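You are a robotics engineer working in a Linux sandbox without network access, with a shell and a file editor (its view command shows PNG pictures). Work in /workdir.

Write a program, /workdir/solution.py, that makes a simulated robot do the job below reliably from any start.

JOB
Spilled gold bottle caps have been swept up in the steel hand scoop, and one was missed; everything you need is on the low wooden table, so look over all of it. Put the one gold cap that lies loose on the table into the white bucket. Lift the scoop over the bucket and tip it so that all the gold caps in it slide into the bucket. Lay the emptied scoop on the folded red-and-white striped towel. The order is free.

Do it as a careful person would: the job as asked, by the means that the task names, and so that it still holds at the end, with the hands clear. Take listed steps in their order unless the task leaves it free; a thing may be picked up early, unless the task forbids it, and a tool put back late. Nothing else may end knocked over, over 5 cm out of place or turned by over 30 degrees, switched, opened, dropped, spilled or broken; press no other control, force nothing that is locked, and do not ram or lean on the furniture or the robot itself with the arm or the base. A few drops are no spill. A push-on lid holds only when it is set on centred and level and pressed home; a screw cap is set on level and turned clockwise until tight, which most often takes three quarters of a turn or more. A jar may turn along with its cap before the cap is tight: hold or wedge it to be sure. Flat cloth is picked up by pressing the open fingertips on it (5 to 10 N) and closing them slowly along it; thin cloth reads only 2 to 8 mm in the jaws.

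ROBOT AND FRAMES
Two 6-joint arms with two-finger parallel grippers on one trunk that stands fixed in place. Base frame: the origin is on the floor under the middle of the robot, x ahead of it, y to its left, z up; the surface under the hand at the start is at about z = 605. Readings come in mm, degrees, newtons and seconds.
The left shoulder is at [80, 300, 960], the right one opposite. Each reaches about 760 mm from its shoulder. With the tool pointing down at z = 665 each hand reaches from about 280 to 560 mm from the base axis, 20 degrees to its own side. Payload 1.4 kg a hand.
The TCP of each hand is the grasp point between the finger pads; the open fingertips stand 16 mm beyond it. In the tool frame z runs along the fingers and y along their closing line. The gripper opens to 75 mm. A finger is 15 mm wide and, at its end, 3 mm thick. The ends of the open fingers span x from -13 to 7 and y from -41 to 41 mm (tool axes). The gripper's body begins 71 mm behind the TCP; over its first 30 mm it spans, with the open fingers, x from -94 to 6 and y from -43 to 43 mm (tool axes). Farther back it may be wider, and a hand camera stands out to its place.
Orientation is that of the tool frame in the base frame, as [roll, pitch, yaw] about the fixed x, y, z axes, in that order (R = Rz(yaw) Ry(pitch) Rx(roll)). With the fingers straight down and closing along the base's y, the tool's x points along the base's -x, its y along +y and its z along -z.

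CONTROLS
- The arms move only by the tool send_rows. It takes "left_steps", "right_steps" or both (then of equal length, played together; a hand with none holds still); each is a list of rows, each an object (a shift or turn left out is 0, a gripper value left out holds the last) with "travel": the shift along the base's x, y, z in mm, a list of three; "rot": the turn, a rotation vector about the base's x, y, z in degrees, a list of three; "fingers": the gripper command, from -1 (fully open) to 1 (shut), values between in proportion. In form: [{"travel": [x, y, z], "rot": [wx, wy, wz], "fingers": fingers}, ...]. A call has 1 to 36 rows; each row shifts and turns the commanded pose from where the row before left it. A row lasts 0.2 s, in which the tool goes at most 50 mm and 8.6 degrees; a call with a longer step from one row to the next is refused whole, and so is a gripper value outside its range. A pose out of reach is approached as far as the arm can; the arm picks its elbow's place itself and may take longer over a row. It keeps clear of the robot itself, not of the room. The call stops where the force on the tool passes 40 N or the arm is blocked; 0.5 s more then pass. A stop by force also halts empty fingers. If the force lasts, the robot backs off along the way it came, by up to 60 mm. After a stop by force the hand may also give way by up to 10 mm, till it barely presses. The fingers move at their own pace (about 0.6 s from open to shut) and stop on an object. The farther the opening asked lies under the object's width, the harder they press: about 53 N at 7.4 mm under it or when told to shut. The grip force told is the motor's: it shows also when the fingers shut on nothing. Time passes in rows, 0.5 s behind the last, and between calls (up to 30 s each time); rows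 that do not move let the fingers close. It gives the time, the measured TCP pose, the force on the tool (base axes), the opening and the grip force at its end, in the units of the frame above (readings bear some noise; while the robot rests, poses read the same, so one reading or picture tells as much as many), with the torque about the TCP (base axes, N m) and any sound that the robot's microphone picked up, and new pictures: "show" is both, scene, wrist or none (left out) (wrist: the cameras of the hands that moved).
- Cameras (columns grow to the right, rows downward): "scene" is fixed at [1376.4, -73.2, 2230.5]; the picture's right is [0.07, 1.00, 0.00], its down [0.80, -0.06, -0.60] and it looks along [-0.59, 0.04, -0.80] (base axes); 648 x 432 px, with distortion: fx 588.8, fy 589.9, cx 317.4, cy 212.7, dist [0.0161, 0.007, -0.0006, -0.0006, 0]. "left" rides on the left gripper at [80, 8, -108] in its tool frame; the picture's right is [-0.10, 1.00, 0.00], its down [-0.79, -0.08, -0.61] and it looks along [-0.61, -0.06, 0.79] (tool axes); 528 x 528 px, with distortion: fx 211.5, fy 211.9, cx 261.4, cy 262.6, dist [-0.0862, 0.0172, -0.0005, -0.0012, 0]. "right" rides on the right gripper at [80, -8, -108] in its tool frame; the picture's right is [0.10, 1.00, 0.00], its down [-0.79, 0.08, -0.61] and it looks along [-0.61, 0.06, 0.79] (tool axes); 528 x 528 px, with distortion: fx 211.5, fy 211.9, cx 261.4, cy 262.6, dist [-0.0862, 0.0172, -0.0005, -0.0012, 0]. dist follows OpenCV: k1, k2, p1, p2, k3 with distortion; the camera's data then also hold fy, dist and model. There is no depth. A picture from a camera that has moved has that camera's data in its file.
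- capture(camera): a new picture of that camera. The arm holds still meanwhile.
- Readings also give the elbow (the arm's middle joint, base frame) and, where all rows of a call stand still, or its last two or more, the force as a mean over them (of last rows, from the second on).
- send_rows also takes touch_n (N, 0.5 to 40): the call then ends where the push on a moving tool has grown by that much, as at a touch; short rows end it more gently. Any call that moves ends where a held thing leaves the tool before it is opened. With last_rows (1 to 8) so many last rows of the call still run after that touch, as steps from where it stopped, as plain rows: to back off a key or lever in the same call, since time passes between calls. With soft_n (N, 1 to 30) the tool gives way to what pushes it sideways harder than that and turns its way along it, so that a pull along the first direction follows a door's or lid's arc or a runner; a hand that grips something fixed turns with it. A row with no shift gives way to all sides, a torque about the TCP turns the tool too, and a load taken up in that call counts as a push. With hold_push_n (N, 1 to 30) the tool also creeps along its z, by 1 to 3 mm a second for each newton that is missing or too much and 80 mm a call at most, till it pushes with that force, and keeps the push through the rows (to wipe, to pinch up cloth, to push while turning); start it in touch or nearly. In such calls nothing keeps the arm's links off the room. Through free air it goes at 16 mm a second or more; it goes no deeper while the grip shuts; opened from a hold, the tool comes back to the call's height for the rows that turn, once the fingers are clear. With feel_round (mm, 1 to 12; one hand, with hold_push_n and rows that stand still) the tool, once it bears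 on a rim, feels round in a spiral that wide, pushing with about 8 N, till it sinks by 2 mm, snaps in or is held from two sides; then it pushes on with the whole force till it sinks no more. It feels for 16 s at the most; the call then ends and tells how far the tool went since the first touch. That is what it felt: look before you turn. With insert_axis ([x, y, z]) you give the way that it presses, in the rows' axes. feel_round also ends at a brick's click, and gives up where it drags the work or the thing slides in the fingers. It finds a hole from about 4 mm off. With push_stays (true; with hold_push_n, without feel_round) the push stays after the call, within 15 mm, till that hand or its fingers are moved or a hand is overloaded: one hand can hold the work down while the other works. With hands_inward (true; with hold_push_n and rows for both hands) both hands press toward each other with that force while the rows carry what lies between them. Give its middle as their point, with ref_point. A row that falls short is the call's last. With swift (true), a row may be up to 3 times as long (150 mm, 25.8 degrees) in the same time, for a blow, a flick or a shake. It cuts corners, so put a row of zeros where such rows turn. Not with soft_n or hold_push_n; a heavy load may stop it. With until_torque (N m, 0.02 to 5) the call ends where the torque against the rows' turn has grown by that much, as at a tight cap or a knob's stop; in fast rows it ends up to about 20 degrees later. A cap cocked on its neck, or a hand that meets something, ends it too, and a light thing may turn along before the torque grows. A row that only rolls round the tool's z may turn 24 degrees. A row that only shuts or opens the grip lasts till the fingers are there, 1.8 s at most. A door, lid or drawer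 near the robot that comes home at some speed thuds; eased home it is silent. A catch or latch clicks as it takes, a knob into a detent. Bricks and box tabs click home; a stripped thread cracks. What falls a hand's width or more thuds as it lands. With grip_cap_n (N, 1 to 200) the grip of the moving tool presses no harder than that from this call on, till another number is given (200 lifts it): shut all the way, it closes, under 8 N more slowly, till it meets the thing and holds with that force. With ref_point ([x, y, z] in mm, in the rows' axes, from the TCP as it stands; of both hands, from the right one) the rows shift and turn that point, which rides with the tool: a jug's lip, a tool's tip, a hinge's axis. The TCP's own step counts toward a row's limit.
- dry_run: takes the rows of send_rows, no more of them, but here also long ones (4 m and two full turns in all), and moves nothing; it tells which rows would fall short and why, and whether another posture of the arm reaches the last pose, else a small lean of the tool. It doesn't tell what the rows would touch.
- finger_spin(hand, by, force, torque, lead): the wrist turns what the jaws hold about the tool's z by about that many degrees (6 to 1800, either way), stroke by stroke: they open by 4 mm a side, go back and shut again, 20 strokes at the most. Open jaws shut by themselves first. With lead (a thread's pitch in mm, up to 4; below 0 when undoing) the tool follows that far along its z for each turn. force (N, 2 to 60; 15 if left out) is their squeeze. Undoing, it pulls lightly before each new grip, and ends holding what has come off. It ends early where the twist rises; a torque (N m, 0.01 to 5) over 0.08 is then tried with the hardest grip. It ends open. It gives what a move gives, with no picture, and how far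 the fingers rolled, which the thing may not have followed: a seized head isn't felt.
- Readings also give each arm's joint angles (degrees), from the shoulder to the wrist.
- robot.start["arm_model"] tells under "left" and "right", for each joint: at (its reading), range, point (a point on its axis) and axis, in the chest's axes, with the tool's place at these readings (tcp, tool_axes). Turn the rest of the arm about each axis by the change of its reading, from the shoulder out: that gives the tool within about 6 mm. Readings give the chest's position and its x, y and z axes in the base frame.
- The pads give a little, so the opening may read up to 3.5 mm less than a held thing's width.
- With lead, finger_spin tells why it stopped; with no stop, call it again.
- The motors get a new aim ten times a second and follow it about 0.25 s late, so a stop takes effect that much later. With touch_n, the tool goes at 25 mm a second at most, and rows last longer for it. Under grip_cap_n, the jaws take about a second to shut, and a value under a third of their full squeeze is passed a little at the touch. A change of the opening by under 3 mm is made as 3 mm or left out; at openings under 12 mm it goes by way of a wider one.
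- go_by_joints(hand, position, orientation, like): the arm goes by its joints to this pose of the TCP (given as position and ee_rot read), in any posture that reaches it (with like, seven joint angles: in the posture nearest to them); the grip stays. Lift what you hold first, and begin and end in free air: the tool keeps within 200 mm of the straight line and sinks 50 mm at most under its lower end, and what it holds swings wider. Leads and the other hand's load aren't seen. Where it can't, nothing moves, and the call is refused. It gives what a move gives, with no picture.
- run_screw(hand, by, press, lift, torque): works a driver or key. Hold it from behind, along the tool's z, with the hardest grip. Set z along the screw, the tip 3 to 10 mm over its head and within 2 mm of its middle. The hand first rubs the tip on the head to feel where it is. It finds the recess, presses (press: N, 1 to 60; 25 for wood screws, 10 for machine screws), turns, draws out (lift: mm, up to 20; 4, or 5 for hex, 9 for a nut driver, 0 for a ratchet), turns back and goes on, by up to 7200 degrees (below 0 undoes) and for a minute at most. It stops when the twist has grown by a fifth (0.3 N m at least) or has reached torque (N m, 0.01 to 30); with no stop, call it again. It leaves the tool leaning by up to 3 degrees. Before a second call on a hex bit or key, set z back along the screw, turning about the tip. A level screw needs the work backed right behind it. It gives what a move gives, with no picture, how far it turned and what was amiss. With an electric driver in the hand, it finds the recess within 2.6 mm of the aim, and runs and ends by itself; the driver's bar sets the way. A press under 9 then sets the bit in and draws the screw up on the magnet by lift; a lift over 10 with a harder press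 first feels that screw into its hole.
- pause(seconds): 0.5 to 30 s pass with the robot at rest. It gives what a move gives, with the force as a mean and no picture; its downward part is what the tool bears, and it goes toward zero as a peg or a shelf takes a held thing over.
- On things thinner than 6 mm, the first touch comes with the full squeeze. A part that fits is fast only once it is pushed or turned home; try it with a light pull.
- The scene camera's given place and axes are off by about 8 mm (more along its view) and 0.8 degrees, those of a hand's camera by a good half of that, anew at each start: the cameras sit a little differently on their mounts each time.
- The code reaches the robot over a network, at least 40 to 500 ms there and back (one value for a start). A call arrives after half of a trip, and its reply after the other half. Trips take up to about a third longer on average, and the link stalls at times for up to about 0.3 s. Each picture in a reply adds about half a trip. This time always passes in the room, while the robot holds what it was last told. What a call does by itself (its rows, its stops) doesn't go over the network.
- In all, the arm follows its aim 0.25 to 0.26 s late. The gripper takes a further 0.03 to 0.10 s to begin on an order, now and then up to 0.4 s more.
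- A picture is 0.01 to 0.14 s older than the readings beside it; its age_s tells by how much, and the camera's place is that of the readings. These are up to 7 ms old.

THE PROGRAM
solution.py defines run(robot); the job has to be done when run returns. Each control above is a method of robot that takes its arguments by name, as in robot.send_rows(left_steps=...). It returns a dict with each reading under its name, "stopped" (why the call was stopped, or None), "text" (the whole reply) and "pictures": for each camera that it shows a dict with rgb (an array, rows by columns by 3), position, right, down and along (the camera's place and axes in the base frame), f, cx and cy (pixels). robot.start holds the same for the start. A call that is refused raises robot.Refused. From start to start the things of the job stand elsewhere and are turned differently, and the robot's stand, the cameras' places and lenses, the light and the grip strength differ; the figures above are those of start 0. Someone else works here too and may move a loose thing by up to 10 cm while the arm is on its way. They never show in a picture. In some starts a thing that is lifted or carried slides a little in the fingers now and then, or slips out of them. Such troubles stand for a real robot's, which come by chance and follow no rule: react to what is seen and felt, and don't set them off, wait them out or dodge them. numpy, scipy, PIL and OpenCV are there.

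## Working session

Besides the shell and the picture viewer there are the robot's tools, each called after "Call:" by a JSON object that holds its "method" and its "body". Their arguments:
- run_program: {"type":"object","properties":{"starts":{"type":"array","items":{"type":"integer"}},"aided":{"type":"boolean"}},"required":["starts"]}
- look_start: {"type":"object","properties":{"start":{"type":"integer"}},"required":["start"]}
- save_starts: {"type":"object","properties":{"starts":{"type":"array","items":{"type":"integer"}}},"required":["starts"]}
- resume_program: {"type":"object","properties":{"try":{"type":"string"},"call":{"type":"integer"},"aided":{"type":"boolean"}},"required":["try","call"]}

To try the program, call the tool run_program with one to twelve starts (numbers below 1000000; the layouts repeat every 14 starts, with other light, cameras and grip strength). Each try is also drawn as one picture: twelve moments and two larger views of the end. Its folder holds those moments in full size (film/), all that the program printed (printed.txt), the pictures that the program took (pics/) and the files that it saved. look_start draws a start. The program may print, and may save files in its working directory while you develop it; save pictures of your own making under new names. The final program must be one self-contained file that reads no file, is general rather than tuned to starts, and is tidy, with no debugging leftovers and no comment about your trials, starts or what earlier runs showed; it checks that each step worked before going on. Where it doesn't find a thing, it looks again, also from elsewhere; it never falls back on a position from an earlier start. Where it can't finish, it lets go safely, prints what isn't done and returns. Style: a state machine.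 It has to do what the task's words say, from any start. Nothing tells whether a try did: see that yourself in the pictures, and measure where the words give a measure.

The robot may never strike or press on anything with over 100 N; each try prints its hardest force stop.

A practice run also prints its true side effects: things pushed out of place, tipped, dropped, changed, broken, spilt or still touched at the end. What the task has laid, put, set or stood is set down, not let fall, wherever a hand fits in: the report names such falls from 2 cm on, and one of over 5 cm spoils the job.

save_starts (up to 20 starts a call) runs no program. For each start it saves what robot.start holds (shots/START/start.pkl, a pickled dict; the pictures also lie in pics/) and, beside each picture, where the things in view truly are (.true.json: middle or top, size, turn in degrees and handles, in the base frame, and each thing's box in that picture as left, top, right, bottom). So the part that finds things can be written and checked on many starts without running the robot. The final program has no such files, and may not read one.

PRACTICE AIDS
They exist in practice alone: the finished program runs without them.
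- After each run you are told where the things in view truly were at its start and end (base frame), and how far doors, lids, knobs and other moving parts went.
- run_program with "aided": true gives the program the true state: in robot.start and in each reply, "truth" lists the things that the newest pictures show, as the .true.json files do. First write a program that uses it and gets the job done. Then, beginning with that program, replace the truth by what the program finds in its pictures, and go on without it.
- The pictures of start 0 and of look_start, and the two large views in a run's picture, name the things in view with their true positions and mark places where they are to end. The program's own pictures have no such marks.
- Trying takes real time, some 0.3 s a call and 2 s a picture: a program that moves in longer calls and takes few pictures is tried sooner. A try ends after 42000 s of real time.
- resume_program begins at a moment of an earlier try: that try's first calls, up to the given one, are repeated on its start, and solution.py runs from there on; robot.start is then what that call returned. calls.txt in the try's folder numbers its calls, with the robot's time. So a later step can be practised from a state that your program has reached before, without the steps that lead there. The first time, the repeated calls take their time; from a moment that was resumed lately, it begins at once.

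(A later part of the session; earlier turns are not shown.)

```bash
cd /workdir && cat src/10_see.py src/11_find.py
```

```text
# ---------------------------------------------------------------- pictures

WOOD_TINT = np.array([0.145, 0.23])


class View:
    """A picture from a hand's camera, with maps of what in it is wood, gold, red and grey.

    Tints are logarithms of the ratios red to green and green to blue, less the camera's cast.
    """

    def __init__(self, picture, pose, gap, cast=0.0, mount_error=(0.0, 0.0, 0.0)):
        self.pose, self.gap = pose.copy(), gap
        self.position = picture["position"] + tool_axes(pose) @ mount_error
        self.axes = np.transpose([picture["right"], picture["down"], picture["along"]])
        self.focal = np.array([picture["f"], picture.get("fy", picture["f"])])
        self.centre = np.array([picture["cx"], picture["cy"]])
        self.distortion = picture.get("dist", np.zeros(5))

        rgb = cv2.GaussianBlur(np.float32(picture["rgb"]), (0, 0), 0.8)
        self.logs = np.log(rgb + 10)
        self.tint = -np.diff(self.logs, axis=2) - cast * ramp(rgb.min(2, keepdims=True), 252, 225)
        reddish, yellowish = self.tint[..., 0], self.tint[..., 1]
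        warmth = self.tint @ WOOD_TINT / (WOOD_TINT @ WOOD_TINT) + 0.35 * ramp(rgb[..., 0], 235, 252)
        brassy = yellowish - 1.6 * reddish
        self.wood = ramp(warmth, 0.35, 0.7) * ramp(brassy, 0.2, 0.1) * ramp(brassy, -0.3, -0.15)
        self.gold = ramp(brassy + over(yellowish, 0.45), 0.12, 0.28) * ramp(yellowish, 0.15, 0.3)
        self.red = ramp(reddish - abs(yellowish), 0.2, 0.4)
        self.grey = ramp(abs(self.tint).sum(2), 0.3, 0.15)

        self.clear = np.ones(self.wood.shape, np.float32)
        y = gap / 2
        finger = np.array([(7, y - 1, 17), (7, y + 4, 17), (7, y + 29, -55), (7, y + 29, -70),
                           (-8, y - 1, 17), (-70, y - 1, -65)])
        body = np.array([(7, y + 27, -59), (7, 46, -82), (-30, 36, -150)])
        for part in finger, finger * MIRROR, np.vstack([body, body * MIRROR]):
            self.hide(from_tool(pose, part))

    def _stretch(self, flat):
        k1, k2, _, _, k3 = self.distortion
        square = np.minimum(flat[..., :1] ** 2 + flat[..., 1:] ** 2, 9)
        return 1 + square * (k1 + square * (k2 + square * k3))

    def project(self, points):
        local = (points - self.position) @ self.axes
        flat = local[..., :2] / np.maximum(local[..., 2:], 1.0)
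        return self.centre + self.focal * flat * self._stretch(flat)

    def on_plane(self, pixels, z):
        """Where the pixels' rays meet the level plane at that height."""
        flat = distorted = (pixels - self.centre) / self.focal
        for _ in range(12):
            flat = distorted / self._stretch(flat)
        rays = flat @ self.axes[:, :2].T + self.axes[:, Z]
        return self.position + rays * (z - self.position[Z]) / np.minimum(rays[..., 2:], -1e-3)

    def sample(self, points, *maps):
        """How far the points are in sight, and the value of each map where they show."""
        where = np.moveaxis(self.project(points), -1, 0)[::-1]
        return [ndimage.map_coordinates(each, where, order=1) for each in (self.clear, *maps)]

    def steps(self, points, normals, width, *maps):
        """How much each map falls from inside an outline to outside it; zero where out of sight."""
        sight, *values = self.sample(np.stack([points - width * normals, points + width * normals]), *maps)
        return [(inner - outer) * sight.prod(0) for inner, outer in values]

    def share(self, points, feature):
        """The mean of a map over those of the points that are in sight."""
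        sight, values = self.sample(points, feature)
        return (sight * values).sum() / max(sight.sum(), 1)

    def ground_z(self, points):
        """The height of what shows round a thing, at these points: the towel's or the table's."""
        on_towel = self.share(points, self.red) > 0.1 and self.share(points, self.wood) < 0.45
        return TOWEL_Z if on_towel else TABLE_Z

    def silhouette(self, points):
        mask = np.zeros(self.clear.shape, np.uint8)
        return cv2.fillConvexPoly(mask, cv2.convexHull(np.int32(self.project(points).round())), 1) > 0

    def hide(self, points):
        self.clear[self.silhouette(points)] = 0


def colour_cast(view):
    """What the camera adds to every tint, judged from the commonest pair of a grey and a wood."""
    tints = view.tint[(view.logs.min(2) > 4) & (view.logs.max(2) < 5.55)]
    bins = np.arange(-0.3, 0.7, 0.01)
    counts = ndimage.gaussian_filter(np.histogram2d(*tints.T, bins)[0], 3)
    pairs = counts * ndimage.shift(counts, -85 * WOOD_TINT)
    grey = bins[list(np.unravel_index(pairs.argmax(), pairs.shape))]
    wood = tints[(abs(tints - grey - WOOD_TINT) < 0.1).all(1)]
    return np.median(wood, 0) - WOOD_TINT if len(wood) > 2000 else np.zeros(2)


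def mount_error(view):
    """How far the camera is from its stated place on the hand, judged from the dark fingers."""
    y = view.gap / 2
    points, normals = outline(
        [[(-31.5, y, -22.5), (-6.5, y, 14.5), (5.5, y, 14.5), (5.5, y + 2.7, 14.5),
          (5.5, y + 7.5, -11.5), (5.5, y + 17, -34)]], facing=(-0.5, 0, 0.87), spacing=3)
    normals = normals @ tool_axes(view.pose).T
    backdrop = np.minimum(view.logs.max(2) + abs(view.tint).sum(2), 5.3)
    view.clear[:] = 1

    def cost(errors):
        shifted = from_tool(view.pose, points - errors[:, None])
        return 2e-4 * (errors ** 2).sum(1) + sum(
            np.tanh(view.steps(shifted, normals, width, backdrop)[0]).mean(1) for width in (0.8, 2.5))

    trials = grid(*[np.arange(-18, 19, 3.0)] * 3)
    rough = trials[cost(trials).argmin()]
    return minimise(cost, rough - 7, rough + 7, rounds=25)


# ---------------------------------------------------------------- finding things

CELL = 3.0
CHART = np.stack(np.meshgrid(np.arange(150, 850, CELL), np.arange(-600, 600, CELL), indexing="ij"), -1)

CAP_SHAPE = np.vstack([circle(CAP_RADIUS, sign * CAP_HEIGHT / 2) for sign in (-1, 1)])
SCOOP_OUTLINE = outline(
    [[(88, 0, 13), (81, 8, 10), (62, 9, 5), (25, 7, 1), (8, 7, 1)],
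     [(0, 12, 14), (0, 33, 14), (-50, 36, 13), (-75, 37, 9), (-95, 36.5, 1), (-110, 34, -8),
      (-122, 24, -15), (-130, 9, -21), (-130, 0, -21)]], facing=UP, spacing=5)
SCOOP_BACK = np.linspace((-3, -34, 11), (0, 32, 17), 30)
SCOOP_SIDES = np.vstack([np.linspace(SCOOP_BACK[0], (-60, -37.5, 9), 30),
                         np.linspace(SCOOP_BACK[-1], (-60, 35.5, 12.5), 30)])
WITHOUT_ROLL = np.array([1, 1, 1, 0, 1, 1])


def from_above(view, feature, z):
    """How far each cell of the chart is in sight, and the map's value there."""
    return view.sample(np.dstack([CHART, np.full(CHART.shape[:2], z)]), feature)


def best_match(chart, points, weights, yaws, handicap=0.0):
    """The x, y and yaw at which weighted points gather most from a chart, less that cell's handicap."""
    bins = (np.arange(-50, 52) - 0.5) * CELL
    scores = []
    for yaw in yaws:
        x, y, _ = turn(yaw * UP) @ points.T
        kernel = np.histogram2d(x, y, bins, weights=weights)[0]
        scores.append(cv2.filter2D(np.float32(chart), -1, kernel, borderType=cv2.BORDER_CONSTANT) - handicap)
    index, row, column = np.unravel_index(np.argmax(scores), np.shape(scores))
    return np.r_[CHART[row, column], yaws[index]]


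def bucket_shape(bucket, margin):
    return [*bucket, 0] + np.vstack([circle(RIM_RADIUS + margin, RIM_Z), circle(FLOOR_RADIUS, FLOOR_Z)])


def bowl_shape(scoop, margin):
    return scoop.place(grid([LIP[X] - margin, margin], [-37 - margin, 37 + margin], [-22, 15]))


def find_bucket(view):
    """The x and y of the white bucket's axis, from its outline and its bright rim.

    The outline runs along the foot where the outer wall faces the camera, and along the rim elsewhere.
    """
    rim, foot, outward = circle(RIM_RADIUS, RIM_Z), circle(FLOOR_RADIUS, FLOOR_Z), circle(1, 0)
    wall_normals = outward - UP * (RIM_RADIUS - FLOOR_RADIUS) / (RIM_Z - FLOOR_Z)
    bright = view.logs.min(2)
    white = 0.7 * bright + 0.4 * (view.grey - view.wood)

    def edge(places):
        facing = ((view.position - places[:, None] - rim) * wall_normals).sum(2, keepdims=True) > 0
        return places[:, None] + np.where(facing, foot, rim)

    def falls(places, *widths):
        points = edge(places)
        scale = np.maximum(np.linalg.norm(points - view.position, axis=2, keepdims=True) / 300, 1)
        return np.tanh([3 * view.steps(points, outward, scale * width, white)[0] for width in widths])

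    def cost(places):
        inner_edge = view.steps(places[:, None] + rim - 8 * outward, -outward, 3, bright)[0]
        return (3e-4 * (places[:, Z] - 5) ** 2
                - (falls(places, 1.5, 4, 10).sum(0) + np.tanh(8 * inner_edge)).mean(1))

    trials = view.pose[:3] * [1, 1, 0] + grid(*[np.arange(-450, 451, 12.5)] * 2, [0, 18])
    rough = trials[falls(trials, 12, 30).sum((0, 2)).argmax()]
    place = best_of(cost, rough - 24, rough + 24, axis=Z, rounds=25)[None]
    body = place + np.vstack([circle(radius, z) for radius in (45, 90) for z in (FLOOR_Z, RIM_Z)])
    outlined = (falls(place, 4, 10).max(0) > 0.3).mean() > 0.38
    return place[0, :2] if outlined and view.share(body, view.grey + view.gold) > 0.88 else None


def cap_patches(view):
    """The pixels of each patch of gold that is as large as a cap on the table, and that cap's middle."""
    def hull(pixels):
        return cv2.moments(cv2.convexHull(np.float32(view.on_plane(pixels, z)[:, :2])))

    z = TABLE_Z + CAP_HEIGHT / 2
    labels, _ = ndimage.label(cv2.morphologyEx(np.uint8(view.gold > 0.5), cv2.MORPH_OPEN, np.ones((3, 3))))
    for index, box in enumerate(ndimage.find_objects(labels), 1):
        pixels = np.argwhere(labels[box] == index)[:, ::-1] + [box[1].start, box[0].start]
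        seen = hull(pixels)
        if len(pixels) >= 30 and seen["m00"] > 0 and view.clear[box].mean() > 0.3:
            middle = np.array([seen["m10"] / seen["m00"], seen["m01"] / seen["m00"], z])
            steep = apart(middle, view.position) < 4 * (view.position[Z] - z)
            if steep and 0.38 < hull(view.project(middle + CAP_SHAPE))["m00"] / seen["m00"] < 2.4:
                yield pixels, middle


def find_cap(view, near, within):
    """The cap on the table or the towel that is nearest to a place."""
    def widths(pixels):
        return np.ptp(view.on_plane(pixels, middle[Z])[:, :2] @ heading(bearings).T, axis=0)

    def misfit(shape):
        return np.std(widths(patch) - widths(view.project(middle + shape)))

    patch, middle = min(cap_patches(view), key=lambda each: apart(each[1], near), default=(None, None))
    if patch is None or apart(middle, near) > within:
        return None
    bearings = np.arange(0, 180, 10)
    misfits = [misfit(CAP_SHAPE[:, ::-1] @ turn(axis * UP).T) for axis in bearings]
    ground = view.ground_z(middle + circle(2 * CAP_RADIUS, 0))
    if min(misfits) + 1.2 < misfit(CAP_SHAPE):
        return Cap(view.on_plane(view.project(middle), ground + CAP_RADIUS), bearings[np.argmin(misfits)])
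    return Cap(view.on_plane(view.project(middle), ground + CAP_HEIGHT / 2))


def shows_gold(view, shape):
    """Whether a good part of a cap shows where the picture has that shape."""
    radius = CAP_RADIUS * view.focal[X] / np.linalg.norm(shape.mean(0) - view.position)
    gold = cv2.morphologyEx(np.uint8(view.gold * view.clear > 0.5), cv2.MORPH_OPEN, np.ones((3, 3)))
    return gold[view.silhouette(shape)].sum() > 0.2 * np.pi * radius ** 2


def find_scoop(view, near=None):
    """The frame of the lying scoop, from the shape that it cuts out of the wood or the red stripes.

    With near, it is taken to lie about as that frame does, and less of it need show.
    """
    points, normals = SCOOP_OUTLINE
    handle, left = points[:, X] > 0, points[:, Y] > 0
    ground = np.maximum(view.wood, view.red)
    colours = 2 * view.logs.mean(2), 4 * view.tint[..., 0], 6 * view.tint[..., 1]

    def steps(frames, width, *maps):
        return view.steps(frames.place(points), frames.turned(normals), width, *maps)

    def sharpness(frames):
        return np.mean([np.tanh(np.linalg.norm(steps(frames, width, *colours), axis=0))
                        for width in (1.0, 2.5)], axis=(0, -1))

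    def cost(changes):
        frames = rough.moved(changes)
        return 0.3 * steps(frames, 4, ground)[0].mean(1) - sharpness(frames) + changes[:, 2:4] ** 2 @ [3e-4, 4e-5]

    sight, chart = from_above(view, ground, HANDLE_Z + 8)
    yaws, handicap = np.arange(-180, 180, 6), 0.0
    if near is not None:
        yaws, handicap = bearing(near.axes[:, X]) + np.arange(-18, 19, 6), 0.35 * apart(CHART, near.origin)
    x, y, yaw = best_match(sight * (chart - 0.5), np.vstack([points + 7 * normals, points - 5 * normals]),
                           np.r_[1 + handle, -1 - handle], yaws, handicap)
    rough = Frame(np.array([x, y, HANDLE_Z]), turn(yaw * UP))
    lift = view.ground_z(rough.place((points + 10 * normals)[abs(points[:, X] + 20) < 50])) - TABLE_Z
    rough.origin = view.on_plane(view.project(rough.origin), HANDLE_Z + lift)
    play = np.array([25, 9, 10, 24, 0, 8])
    change = best_of(cost, -play, play, axis=X, parts=4, rounds=25)
    scoop = rough.moved(change)
    contrast = -steps(scoop, 4, ground)[0]
    in_sight = view.sample(scoop.place(points))[0].mean()
    outlined = in_sight > 0.35 and sharpness(scoop) > 0.16 + 0.22 * in_sight
    stands_out = near is not None or (in_sight > 0.5 and min(contrast[left].mean(), contrast[~left].mean()) > 0.12)
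    plain = view.share(scoop.place((points - 14 * normals)[~handle]), view.red) < 0.05
    return rough.moved(change * WITHOUT_ROLL) if outlined and stands_out and plain else None


def find_hold(view, first_hold):
    """How the scoop sits in the hand by now, from the edges of its back plate and its sides."""
    def sharp_edges(axis):
        slope = np.linalg.norm(np.gradient(np.dstack([view.logs.mean(2), 2 * view.tint]), axis=axis), axis=2)
        edges = ramp(ndimage.white_tophat(slope, np.roll([7, 1], axis)), 0.006, 0.04)
        return sum(weight * ndimage.gaussian_filter(edges, blur) for blur, weight in ((1, 1), (3, 1), (9, -0.6)))

    def cost(changes):
        frames = first_hold.in_base(view.pose).moved(changes)
        return (0.03 * np.hypot(1, changes / [3, 1, 2, 4, 4, 2]).sum(1)
                - view.sample(frames.place(SCOOP_BACK), across)[1].mean(1)
                - 2 * view.sample(frames.place(SCOOP_SIDES), along)[1].mean(1))

    across, along = sharp_edges(0), sharp_edges(1)
    change = best_of(cost, [-12, -2, -6, -14, -43, -11], [12, 2, 6, 14, 5, 11], axis=4, parts=8)
    return first_hold.moved(change * WITHOUT_ROLL) if cost(change[None]) < -2.2 else None


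def find_towel(view, near=None):
    """The x, y and yaw of the square of red stripes.

    Near a given place it may be mostly hidden: the bare wood round it then tells where it lies.
    """
    sight, red = from_above(view, view.red, TOWEL_Z)
    wood = from_above(view, view.wood, TOWEL_Z)[1]
    disc = cv2.getStructuringElement(cv2.MORPH_ELLIPSE, (15, 15))
    cloth = cv2.morphologyEx(np.uint8(sight * red > 0.5), cv2.MORPH_CLOSE, disc)
    chart = sight * np.where(cloth, 1, -0.1 - wood)
    yaws = np.arange(-45, 45, 6)
    if near is not None:
        chart -= 2e-6 * apart(CHART, near) ** 2
        yaws = near[2] + np.arange(-12, 13, 4)
    square = grid(*[np.linspace(-0.48, 0.48, 52) * TOWEL_SIDE] * 2, [0])
    towel = best_match(chart - chart.min(), square, None, yaws)
    surface = [*towel[:2], TOWEL_Z] + square @ turn(towel[2] * UP).T
    in_sight = view.sample(surface)[0].mean()
    striped = view.share(surface, view.red) > 0.15 and view.share(surface, view.grey) > 0.35
    found = striped and in_sight > 0.75 if near is None else striped or in_sight < 0.2
    return towel if found else None
```

```bash
cd /workdir && cat dev/logger.py dev/drills.py dev/ctx dev/pr dev/sum.py dev/build dev/ed.py dev/views.py; ls runs | tail -30; python3 dev/sum.py 015
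```

```text
import pickle as _pickle, time as _time, builtins as _b, traceback as _tb
np.set_printoptions(precision=1, suppress=True, linewidth=220)
_lines = []
def _note(*a): _lines.append(' '.join(str(x) for x in a))
def print(*a): _note('>>>', *a); _b.print(*a)
class _Log:
    def __init__(s, robot):
        s.r = robot; s.start = robot.start; s.Refused = robot.Refused; s.items = []; s.last = robot.start; s.n = 0; s.seen = {}; s.np = 0
        s.keep(robot.start); s.truth(robot.start)
    def keep(s, o):
        import sys
        f = sys._getframe(2); names = []
        while f and len(names) < 9:
            n = f.f_code.co_name; f = f.f_back
            if n == 'run': break
            if not n.startswith(('_', '<')) and n not in ('move', 'move_over', 'look'): names.append(n)
        e = {k: v for k, v in s.last.items() if k not in ('pictures', 'text')}
        e['truth'] = o.get('truth'); e['tag'] = '>'.join(names[::-1]); e['n'] = s.n
        e['pictures'] = {c: {**p, 'rgb': cv2.imencode('.png', np.array(p['rgb']))[1]} for c, p in o.get('pictures', {}).items()}
        s.np += len(e['pictures']); s.items.append(e); return e['tag']
    def truth(s, o):
        if o.get('truth'):
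            tr = o['truth']; caps = [t['centre'] for t in tr if t['name'] == 'spare screw cap']
            now = {t['name'].split()[-1]: (t['centre'], t['yaw'], t['tilt']) for t in tr if t['name'] in ('bucket', 'flour scoop', 'folded tea towel')}
            now['caps'] = caps
            ch = {k: v for k, v in now.items() if s.seen.get(k) != v}; s.seen.update(now)
            if ch: _note('      truth', ch)
    def send_rows(s, **k):
        o = s.r.send_rows(**k); s.last = o; s.n += 1; tag = s.keep(o)
        h = 'left' if 'left_steps' in k else 'right'
        p = pose_from(o[h + '_position'], Rotation.from_euler('xyz', o[h + '_ee_rot'], degrees=True).as_matrix())
        _note(f"#{s.n} t{o['time']} {h[0]} {tag} n{len(k[h+'_steps'])} {p} F{o[h+'_contact_force']} g{o[h+'_finger_gap']}/{o[h+'_grasp_force']}",
              ('STOP ' + o['stopped'][8:75]) if o['stopped'] else '', [l for l in o['text'].split('\n') if 'reach' in l or 'heard' in l or 'clear of' in l] or '')
        return o
    def pause(s, **k):
        o = s.r.pause(**k); s.last = o; s.n += 1; _note(f"#{s.n} pause", s.keep(o)); return o
    def capture(s, **k):
        o = s.r.capture(**k); s.n += 1; tag = s.keep(o); _note(f"#{s.n} capture {k['camera']} pic{s.np-1} {tag}"); s.truth(o); return o
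def _watch(name):
    f = globals()[name]
    def _g(*a, **k):
        r = f(*a, **k)
        _note('     ', name, (r.origin, Rotation.from_matrix(r.axes if name != 'find_hold' else a[1].axes.T @ r.axes).as_euler('ZYX', degrees=True)) if isinstance(r, Frame) else r); return r
    globals()[name] = _g
for _n in 'find_bucket find_cap find_scoop find_hold find_towel shows_gold mount_error'.split(): _watch(_n)
def _prelude(log): pass
_run = run
def run(robot):
    log = _Log(robot)
    try: _prelude(log); _run(log)
    except Exception: print(_tb.format_exc()[-900:])
    finally:
        _pickle.dump(log.items, open('log.pkl', 'wb')); open('trace.txt', 'w').write('\n'.join(_lines) + '\n')

_CAPS = np.array([[353.0, -267.0], [444.0, -321.0], [389.0, -207.0], [365.0, -329.0], [501.0, -229.0], [437.0, -258.0], [348.0, -255.0], [395.0, -201.0], [317.0, -263.0], [417.0, -272.0], [523.0, -227.0], [363.0, -215.0], [530.0, -283.0], [449.0, -345.0]])
def _once(name, act, after=False):
    f = getattr(Job, name)
    def g(job):
        setattr(Job, name, f); r = f(job) if after else None
        _note('>>> drill', name); act(job); return r or f(job)
    setattr(Job, name, g)
def _fumble(job):
    job.arm._send([{"fingers": 1.0}] * 3, grip_cap_n=1); job.arm.open(45); job.arm.grip(20); raise Setback("dropped")
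def _drop(height, dx=0, dy=0, yaw=0, pitch=0):
    def act(job):
        a = job.arm; a.move([raised(a.aim, height), raised(a.aim, height) + [dx, dy, 0, yaw, pitch, 0]], 100); _fumble(job)
    return act
def _drop_over_towel(level):
    def act(job):
        a = job.arm; a.retreat(100); p = job.planner(a); s = p.shaft(p.lay(job.towel)); job.travel(a, s[-1]); a.way_out = s; a.move(s[level:][::-1]); _fumble(job)
    return act
def _turn_scoop(job):
    a = job.arm; p = a.aim.copy(); q = p + [-60, 40, 3, 92, -p[4], 0]; a.move([raised(p, 50), raised(q, 50), q], 100); job.release(50); a.way_out = [raised(q, 150), raised(q, 305) - [30,0,0,0,0,0]]
    f = Planner.handle_grasp
    def g(s, scoop):
        if job.scoop is not None and apart(job.scoop.origin, job.towel) < 80: return f(s, scoop)
        return f(s, scoop.moved(np.array([0, 0, 0, 0, 0, 180.])))
    Planner.handle_grasp = g; raise Setback("turned")
def _cap_near(d):
    def act(job):
        a = job.arm; v = a.pose[:2] - job.bucket; t = np.r_[job.bucket + d * v / np.linalg.norm(v), 614]
        p = job.planner(a); s = p.shaft(p.cap_grasp(Cap(t))); job.travel(a, s[-1]); a.move(s[::-1], 100); a.way_out = s; job.release(42); raise Setback("moved cap")
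    return act
def _drag_bucket(shift):
    def act(job):
        a = job.arm; u = np.array(shift) / np.linalg.norm(shift); p = np.r_[job.bucket + 85 * u, 935, bearing(u) + 90, 0, 0]
        p[YAW] = wrapped(2 * p[YAW]) / 2; pl = np.array([0, 0, 0, 10, 35, 25]); p = job.planner(a).eased(p + [*shift, 0, 0, 0, 0], p, p + [*shift, 0, 0, 0, 0] - pl, p + [*shift, 0, 0, 0, 0] + pl) - [*shift, 0, 0, 0, 0]
        a.grip(10); job.travel(a, p); q = raised(p, -85); r = q + [*(shift + 38 * u), 0, 0, 0, 0]; a.move([q, r, r - [*(15 * u), 0, 0, 0, 0], raised(r, 90) - [*(25 * u), 0, 0, 0, 0]], 60); a.open(62); raise Setback("moved bucket")
    return act
def _prelude(log):
    c = min((t['centre'] for t in log.start['truth'] if t['name'] == 'spare screw cap'), key=lambda c: c[1])
    d = _DRILLS.get(int(apart(_CAPS, c).argmin()))
    if d: _once(*d)
def _cap_at(x, y):
    def act(job):
        a = job.arm; p = job.planner(a); s = p.shaft(p.cap_grasp(Cap(np.array([x, y, 614.])))); job.travel(a, s[-1]); a.move(s[::-1], 100); a.way_out = s; job.release(42); raise Setback("moved cap")
    return act
_DRILLS = {0: ('pour', _drop(70, pitch=35)), 1: ('pour', _drop(110)), 2: ('pour', _drop_over_towel(2)), 3: ('put_cap', _cap_near(135)),
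           4: ('pour', _drop(50, yaw=60, dy=30, pitch=25)), 5: ('pour', _turn_scoop), 6: ('put_cap', _cap_at(353, -105)), 7: ('pour', _drop(60, pitch=40)),
           8: ('put_cap', _drop(120)), 9: ('pour', _drop(70, pitch=35)), 10: ('pour', _drop(80, pitch=35, yaw=25)), 11: ('pour', _drop_over_towel(3))}
#!/bin/bash
# ctx RUN PATTERN BEFORE [AFTER] [COUNT]
/workdir/dev/pr $1 400 | sed "s/'//g; s/, (\[/ [/; s/ , / /g; s/, / /g; s/pick_scoop>/ps>/; s/pick_cap>/pc>/; s/grasp>approach/g>a/; s/capture //; s/find_//" | grep -v follow_bucket | grep -B$3 -A${4:-0} -m${5:-1} -- "$2" | cut -c1-${W:-170}
#!/bin/bash
cat /workdir/runs/$1/trace.txt | sed 's/array//g; s/\.0\b//g; s/  */ /g; s/\. / /g; s/\.\]/]/g' | cut -c1-${2:-200}
"""one line per run: final truth and notable events"""
import sys,glob,re; sys.path.insert(0,'/workdir/dev')
from data import *
for d in sorted(sum([glob.glob('/workdir/runs/'+a+'*') for a in sys.argv[1:]],[]),key=lambda d:(d.split('/')[-1][:3],int(re.search(r'start(\d+)',d)[1]))):
    try: L=pickle.load(open(d+'/log.pkl','rb'))
    except Exception: print(d,'no log'); continue
    T0={};T={}
    for e in L:
        for t in e.get('truth') or []: T0.setdefault(t['name'],t); T[t['name']]=t
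    s=int(re.search(r'start(\d+)',d)[1]); o=f"{d.split('/')[-1]} L{s%14} t{L[-1]['time']:.0f} n{L[-1]['n']}"
    if T:
        c=lambda T,n:np.array(T[n]['centre'])
        o+=f" bucket{(c(T,'bucket')-c(T0,'bucket'))[:2]} towel{(c(T,'folded tea towel')-c(T0,'folded tea towel'))[:2]} scoop-towel{c(T,'flour scoop')-c(T,'folded tea towel')} tilt{T['flour scoop']['tilt']}"
        cs=[[t['centre'] for t in e['truth'] if t['name']=='spare screw cap'] for e in L if e.get('truth')]; cs=[k for k in cs if len(k)==3][-1]
        o+=f" in{sum(np.linalg.norm((np.array(k)-c(T,'bucket'))[:2])<105 and 610<k[2]<660 for k in cs)}"
    tr=open(d+'/trace.txt').read()
    m=re.search(r'put_cap>release>open n2 \[\s*\S+\s+\S+\s+(\S+)',tr)
    o+=f" rel{m[1] if m else '-'} short{tr.count('out of reach')} "+' | '.join(l[4:70] for l in tr.split('\n') if l.startswith('>>>') and 'is done' not in l)
    print(o)
#!/bin/bash
cd /workdir; cat src/*.py "$@" > solution.py && python -c "import solution" && wc -l solution.py; rm -rf __pycache__
class Ed:
    def __init__(s,name):
        import glob; s.p=glob.glob(f'/workdir/src/{name}*')[0]; s.s=open(s.p).read()
    def __enter__(s): return s
    def __exit__(s,t,*a):
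        if t is None: open(s.p,'w').write(s.s)
    def rep(s,a,b,n=1):
        assert s.s.count(a)==n,(s.s.count(a),a); s.s=s.s.replace(a,b)
    def between(s,a,b,new):
        i=s.s.index(a); j=s.s.index(b,i); s.s=s.s[:i]+new+s.s[j:]
import sys,os; sys.path.insert(0,'/workdir/dev')
from data import *
from common import rpy
S=source('00_','10_','11_','20_')
def pose(e,c): return S.pose_from(e[c+'_position'],rpy(e[c+'_ee_rot']))
CAL={}
def calib(key,e,c,p):
    if (key,c) not in CAL:
        v=S.View(p,pose(e,c),e[c+'_finger_gap']); CAL[key,c]=S.colour_cast(v),S.mount_error(v)
    return CAL[key,c]
def views(run,pick=lambda i,e,c:True):
    """calibrated hand views of a run (or of a saved start, by number)"""
    if isinstance(run,int):
        st,T=start(run); L=[(st,c,st['pictures'][c],T) for c in('scene','right','left')]
    else: L=list(shots(run))
    for e,c,p,T in L[:3]:
        if c!='scene': calib(run,e,c,p)
    for i,(e,c,p,T) in enumerate(L):
        if c!='scene' and pick(i,e,c):
            v=S.View(p,pose(e,c),e[c+'_finger_gap'],*CAL[run,c]); v.rgb=p['rgb']; v.T=T; v.label=f'{str(run).replace("_start","s")}/{i}'; v.name=c; v.e=e
            yield v
def dots(v,im,P,col=(0,255,0),k=1,r=1):
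    for u in (v.project(np.atleast_2d(P))+.5)*k-.5: cv2.circle(im,tuple(int(x) for x in u.round()),r,col,-1)
R7=[f'007_start{s}' for s in range(20,32)]
013_start62
013_start63
013_start64
013_start65
013_start66
013_start69
014_start41
014_start70
014_start71
014_start72
014_start73
014_start74
014_start75
014_start76
014_start77
014_start78
014_start79
014_start80
015_start84
015_start85
015_start86
015_start87
015_start88
015_start89
015_start90
015_start91
015_start92
015_start93
015_start94
015_start95
015_start84 L0 t943 n448 bucket[1. 0.] towel[0. 0.] scoop-towel[ 166. -175.   36.] tilt152 in3 rel630.8 short0 drill pour | POUR: stopped in row 7 (left hand): the held thing left the tool | POUR: stopped in row 10 (left hand): the held thing left the tool | SURVEY: the scoop is not to be seen | SURVEY: the scoop is not to be seen | SURVEY: the scoop is not to be seen | SURVEY: the scoop is not to be seen | SURVEY: the scoop is not to be seen | Not done: the scoop is not emptied into the bucket; the scoop is n
015_start85 L1 t495 n302 bucket[-1.  1.] towel[ 2. -2.] scoop-towel[ 1.  6. 29.] tilt0 in3 rel625.5 short0 drill pour | POUR: dropped | PICK_CAP: stopped in row 1 (left hand): the force on the tool pass | PICK_CAP: the fingers did not close on it
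015_start86 L2 t417 n193 bucket[1. 0.] towel[0. 0.] scoop-towel[10. -5. 29.] tilt3 in3 rel633.3 short0 drill pour | POUR: dropped
015_start87 L3 t244 n143 bucket[2. 0.] towel[0. 0.] scoop-towel[ 1.  6. 30.] tilt21 in3 rel636.1 short0 drill put_cap | PUT_CAP: moved cap
015_start88 L4 t335 n181 bucket[0. 0.] towel[0. 0.] scoop-towel[ 0.  2. 29.] tilt2 in3 rel629.7 short0 drill pour | POUR: stopped in row 6 (left hand): the held thing left the tool
015_start89 L5 t636 n352 bucket[0. 0.] towel[-5. -2.] scoop-towel[107. 181.  13.] tilt0 in1 rel626.9 short0 drill pour | POUR: turned | LAY_SCOOP: stopped in row 9 (left hand): the held thing left the t | LAY_SCOOP: stopped in row 6 (left hand): the held thing left the t | LAY_SCOOP: the towel is no longer there | POUR: the arm does not get at the bucket's opening | POUR: the arm does not get at the bucket's opening | POUR: the arm does not get at the bucket's opening | Not done: the scoop is not emptied into the bucket; the scoop is n
015_start90 L6 t396 n194 bucket[0. 0.] towel[0. 0.] scoop-towel[16. -1. 29.] tilt2 in2 rel- short9 drill put_cap | PUT_CAP: moved cap | PICK_CAP: the right arm cannot reach | PICK_CAP: the right arm cannot reach | PICK_CAP: the right arm cannot reach | PICK_CAP: the right arm cannot reach | PICK_CAP: the right arm cannot reach | PICK_CAP: the right arm cannot reach | Not done: a loose cap is not in the bucket.
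015_start91 L7 t345 n198 bucket[ 0. -1.] towel[0. 0.] scoop-towel[-3. -7. 29.] tilt4 in3 rel624.7 short0 drill pour | POUR: dropped
015_start92 L8 t306 n258 bucket[0. 0.] towel[0. 0.] scoop-towel[110. 140.  13.] tilt0 in1 rel- short166 drill put_cap | PUT_CAP: dropped | PUT_CAP: stopped in row 32 (right hand): the held thing left the t | SURVEY: the right arm cannot reach | SURVEY: row 12 steps farther than a row can; nothing moved | SURVEY: the right arm cannot reach | SURVEY: the right arm cannot reach | SURVEY: the right arm cannot reach | SURVEY: the right arm cannot reach | SURVEY: the right arm cannot reach | FINISH: the right arm cannot reach | FINISH: the right arm cannot reach | FINISH: the right arm cannot reach | FINISH: the right arm cannot reach | FINISH: the right arm cannot reach | FINISH: the right arm cannot reach | FINISH: row 11 steps farther than a row can; nothing moved | FINISH: row 11 steps farther than a row can; nothing moved | FINISH: row 10 steps farther than a row can; nothing moved | FINISH: row 9 steps farther than a row can; nothing moved | FINISH: row 9 steps farther than a row can; nothing moved | FINISH: the right arm cannot reach | FINISH: row 19 steps farther than a row can; nothing moved | FINISH: row 10 steps farther than a row can; nothing moved | FINISH: row 10 steps farther than a row can; nothing moved | FINISH: row 10 steps farther than a row can; nothing moved | FINISH: row 10 steps farther than a row can; nothing moved | FINISH: row 11 steps farther than a row can; nothing moved | FINISH: row 10 steps farther than a row can; nothing moved | Not done: a loose cap is not in the bucket; the scoop is not empti
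015_start93 L9 t338 n190 bucket[0. 0.] towel[0. 0.] scoop-towel[-11.  25.  30.] tilt21 in3 rel624.7 short0 drill pour | POUR: dropped
015_start94 L10 t312 n184 bucket[-2. -2.] towel[ 0. -2.] scoop-towel[ 7. 15. 30.] tilt21 in3 rel655.7 short0 drill pour | POUR: dropped
015_start95 L11 t339 n187 bucket[0. 0.] towel[-1. -1.] scoop-towel[ 5.  2. 29.] tilt2 in3 rel629.9 short0 drill pour | POUR: dropped
```

```bash
cd /workdir && W=260 dev/ctx 015_start92 "row 32" 30 22
```

```text
 scoop (([467.2 252.8 629.3]) [0.1 0 0 ]))
#42 right pic15 survey>look_for
 cap Cap(middle=([ 447.3 -188.6 613 ]) axis=None)
#43 t71.5 l pc>post_watcher>travel n14 [ 371 297.5 1048.3 -68 47.5 0.1] F[-0.6 -1.8 -1.1] g75/0.1 
#44 left pic16 pc>post_watcher
 bucket [502.9 -59.8]
#45 t75.2 r pc>measure_bucket>travel n11 [448.3 -76.5 948.8 29.9 18.2 0.2] F[-7.5 -4.4 -2.9] g61.9/0 
#46 right pic17 pc>measure_bucket
 bucket [495 -56.6]
#47 t77.1 r pc>open n2 [448.3 -76.3 949 29.9 18.2 0.2] F[-4.1 -2.8 -1.4] g61.9/0.2 
#48 t82 r pc>g>a>travel n17 [ 406.4 -263.8 937.6 -66.1 -26 13.1] F[-3.7 0.9 0.1] g61.9/0 
 bucket [503.5 -59.8]
#50 t85 r pc>g>a n8 [ 415.9 -242.4 760.5 -63.5 -25.9 13.5] F[-1.8 -0.9 1.4] g61.9/0 
 bucket [497 -53.5]
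#52 right pic20 pc>g>a
 cap Cap(middle=([ 462.5 -189.7 613 ]) axis=None)
#53 t88.3 r pc>g>a n8 [ 446 -212.9 659 -67.7 -25.3 9.5] F[-2.3 -0.7 3.2] g61.9/0 
#54 right pic21 pc>g>a
 cap Cap(middle=([ 466.2 -193.3 613 ]) axis=None)
#55 t90 r pc>g>a n3 [ 452.2 -214.3 659.2 -67.7 -25 9.9] F[-3.9 1.6 2.2] g61.9/0.1 
#56 t91.1 r pc>grasp>lower n2 [ 451.4 -213.9 650.9 -67.2 -25 9.4] F[-5.5 -0.7 3.5] g61.9/0.1 
#57 t92.2 r pc>grasp>lower n2 [ 456.3 -210.2 642.9 -66.4 -25 9.5] F[-4.7 0.1 3.7] g61.9/0.1 
#58 t93.3 r pc>grasp>lower n2 [ 458 -204.1 635.8 -65.4 -24.9 9 ] F[-5.7 0.6 5.3] g61.9/0.1 
#59 t94.4 r pc>grasp>lower n2 [ 460.6 -202.1 629.4 -64.5 -24.8 8.7] F[-5 0.6 4.3] g61.9/0 
#60 t95.5 r pc>grasp>lower n2 [ 462 -201.9 628.3 -64.5 -25.7 7.1] F[-6 -2.4 8.4] g62/0.8 
#61 t96.6 r pc>grasp>lower n2 [ 462.2 -201.9 628.9 -64.5 -25.6 7.1] F[4.8 -3.1 -1] g61.9/0.5 
#62 right pic22 pc>grasp
 cap Cap(middle=([ 468.2 -194.2 613 ]) axis=None)
#63 t99.6 r pc>grasp>grip n3 [ 463.7 -198 627.5 -64 -25.3 8.1] F[1.6 -0.2 1.3] g33/18.3 
#64 t102.9 r put_cap>retreat n13 [ 407.9 -263.1 927.2 -66.7 -26.8 12.1] F[0.5 -0.1 -1.3] g31.1/17.4 
#65 t111.8 r put_cap>approach>travel n32 [532.2 -88.8 937.5 144.7 -23.7 -2.5] F[-3.8 -3 -0.7] g0/7.6 STOP in row 32 (right hand): the held thing left the tool; the commanded [heard: thud]
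>>> PUT_CAP: stopped in row 32 (right hand): the held thing left the tool
#66 pause recover>rest
#67 t114.5 r recover>release>open n2 [532.3 -89 937.5 144.7 -23.7 -2.5] F[-0.3 0 0.6] g61.9/0.1 
#68 t116.1 r survey>search>look_for>travel n34 [502.3 -54.4 934.9 155.4 -23.2 0 ] F[-1.6 -1.2 -1.2] g61.9/0.1 [right hand out of reach approached as far as the arm can: row 3 (row 3: joint 6 at its end (1 is at the shoulder); short by 7 mm and 3 degrees)]
#69 t117.2 r survey>search>look_for>travel n31 [498.9 -51.9 933.2 156.2 -22.9 0.3] F[-0.8 -1.8 -2] g61.9/0.2 [right hand out of reach approached as far as the arm can: row 1 (row 1: joint 6 at its end (1 is at the shoulder); short by 23 mm and 7 degrees)]
#70 t118.1 r survey>search>look_for>travel n30 [494.5 -46.1 933.9 157 -22.9 0.5] F[4.6 4.5 0.7] g61.9/0.1 [right hand out of reach approached as far as the arm can: row 1 (row 1: joint 6 at its end (1 is at the shoulder); short by 25 mm and 7 degrees)]
#71 t119 r survey>search>look_for>travel n29 [490.9 -41.7 933.9 157.7 -22.9 0.6] F[4.3 4.1 0.5] g61.9/0 [right hand out of reach approached as far as the arm can: row 1 (row 1: joint 6 at its end (1 is at the shoulder); short by 25 mm and 7 degrees)]
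#72 t119.9 r survey>search>look_for>travel n28 [489.9 -42.3 934.2 157.7 -22.9 0.6] F[0.9 0.4 -0.7] g61.9/0 [right hand out of reach approached as far as the arm can: row 1 (row 1: joint 6 at its end (1 is at the shoulder); short by 19 mm and 8 degrees)]
#73 t120.8 r survey>search>look_for>travel n27 [489.3 -43 933.9 157.6 -22.9 0.6] F[4 3.8 -0.2] g61.9/0 [right hand out of reach approached as far as the arm can: row 1 (row 1: joint 6 at its end (1 is at the shoulder); short by 24 mm and 8 degrees)]
#74 t121.7 r survey>search>look_for>travel n26 [489.3 -43 933.9 157.7 -22.9 0.6] F[4.1 4.7 0.6] g61.9/0 [right hand out of reach approached as far as the arm can: row 1 (row 1: joint 6 at its end (1 is at the shoulder); short by 26 mm and 8 degrees)]
>>> SURVEY: the right arm cannot reach
#75 pause recover>rest
#76 t124.2 r survey>search>look_for>travel n33 [482.2 -36 936.8 158.8 -22.3 1.2] F[-1.8 -2.2 -2.2] g61.9/0.1 [right hand out of reach approached as far as the arm can: row 2 (row 2: joint 6 at its end (1 is at the shoulder); short by 17 mm and 5 degrees)]
#77 t125.1 r survey>search>look_for>travel n31 [473.8 -26.4 942 160.3 -22.1 1.9] F[-3.4 -2.4 -0.3] g61.9/0.1 [right hand out of reach approached as far as the arm can: row 1 (row 1: joint 6 at its end (1 is at the shoulder); short by 15 mm and 6 degrees)]
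#78 t126 r survey>search>look_for>travel n30 [469.8 -23.5 941.6 160.9 -22 2.2] F[-2.5 -4.4 -0.4] g61.9/0 [right hand out of reach approached as far as the arm can: row 1 (row 1: joint 6 at its end (1 is at the shoulder); short by 20 mm and 7 degrees)]
#79 t126.9 r survey>search>look_for>travel n29 [464.8 -19.1 942.5 161.7 -21.7 2.9] F[1.3 0.3 0.4] g61.9/0.1 [right hand out of reach approached as far as the arm can: row 1 (row 1: joint 6 at its end (1 is at the shoulder); short by 20 mm and 7 degrees)]
#80 t127.8 r survey>search>look_for>travel n28 [460.6 -15.3 943.1 162.5 -21.4 3.5] F[2.5 3.7 1.7] g61.9/0.1 [right hand out of reach approached as far as the arm can: row 1 (row 1: joint 6 at its end (1 is at the shoulder); short by 22 mm and 7 degrees)]
#81 t128.7 r survey>search>look_for>travel n27 [460.1 -14.2 942.8 162.6 -21.4 3.5] F[0 0.3 0.4] g61.9/0.1 [right hand out of reach approached as far as the arm can: row 1 (row 1: joint 6 at its end (1 is at the shoulder); short by 13 mm and 7 degrees)]
>>> SURVEY: row 12 steps farther than a row can; nothing moved
#82 pause recover>rest
#83 t131.4 r survey>search>look_for>travel n33 [451 -8.2 941.7 163.9 -21.1 4.7] F[-3.1 -5 -1.3] g61.9/0.2 [right hand out of reach approached as far as the arm can: row 2 (row 2: joint 6 at its end (1 is at the shoulder); short by 15 mm and 5 degrees)]
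#84 t132.3 r survey>search>look_for>travel n31 [443.2 -0.7 941.3 165.4 -20.8 5.6] F[-3 -5.2 -1.5] g61.9/0.1 [right hand out of reach approached as far as the arm can: row 1 (row 1: joint 6 at its end (1 is at the shoulder); short by 15 mm and 5 degrees)]
```

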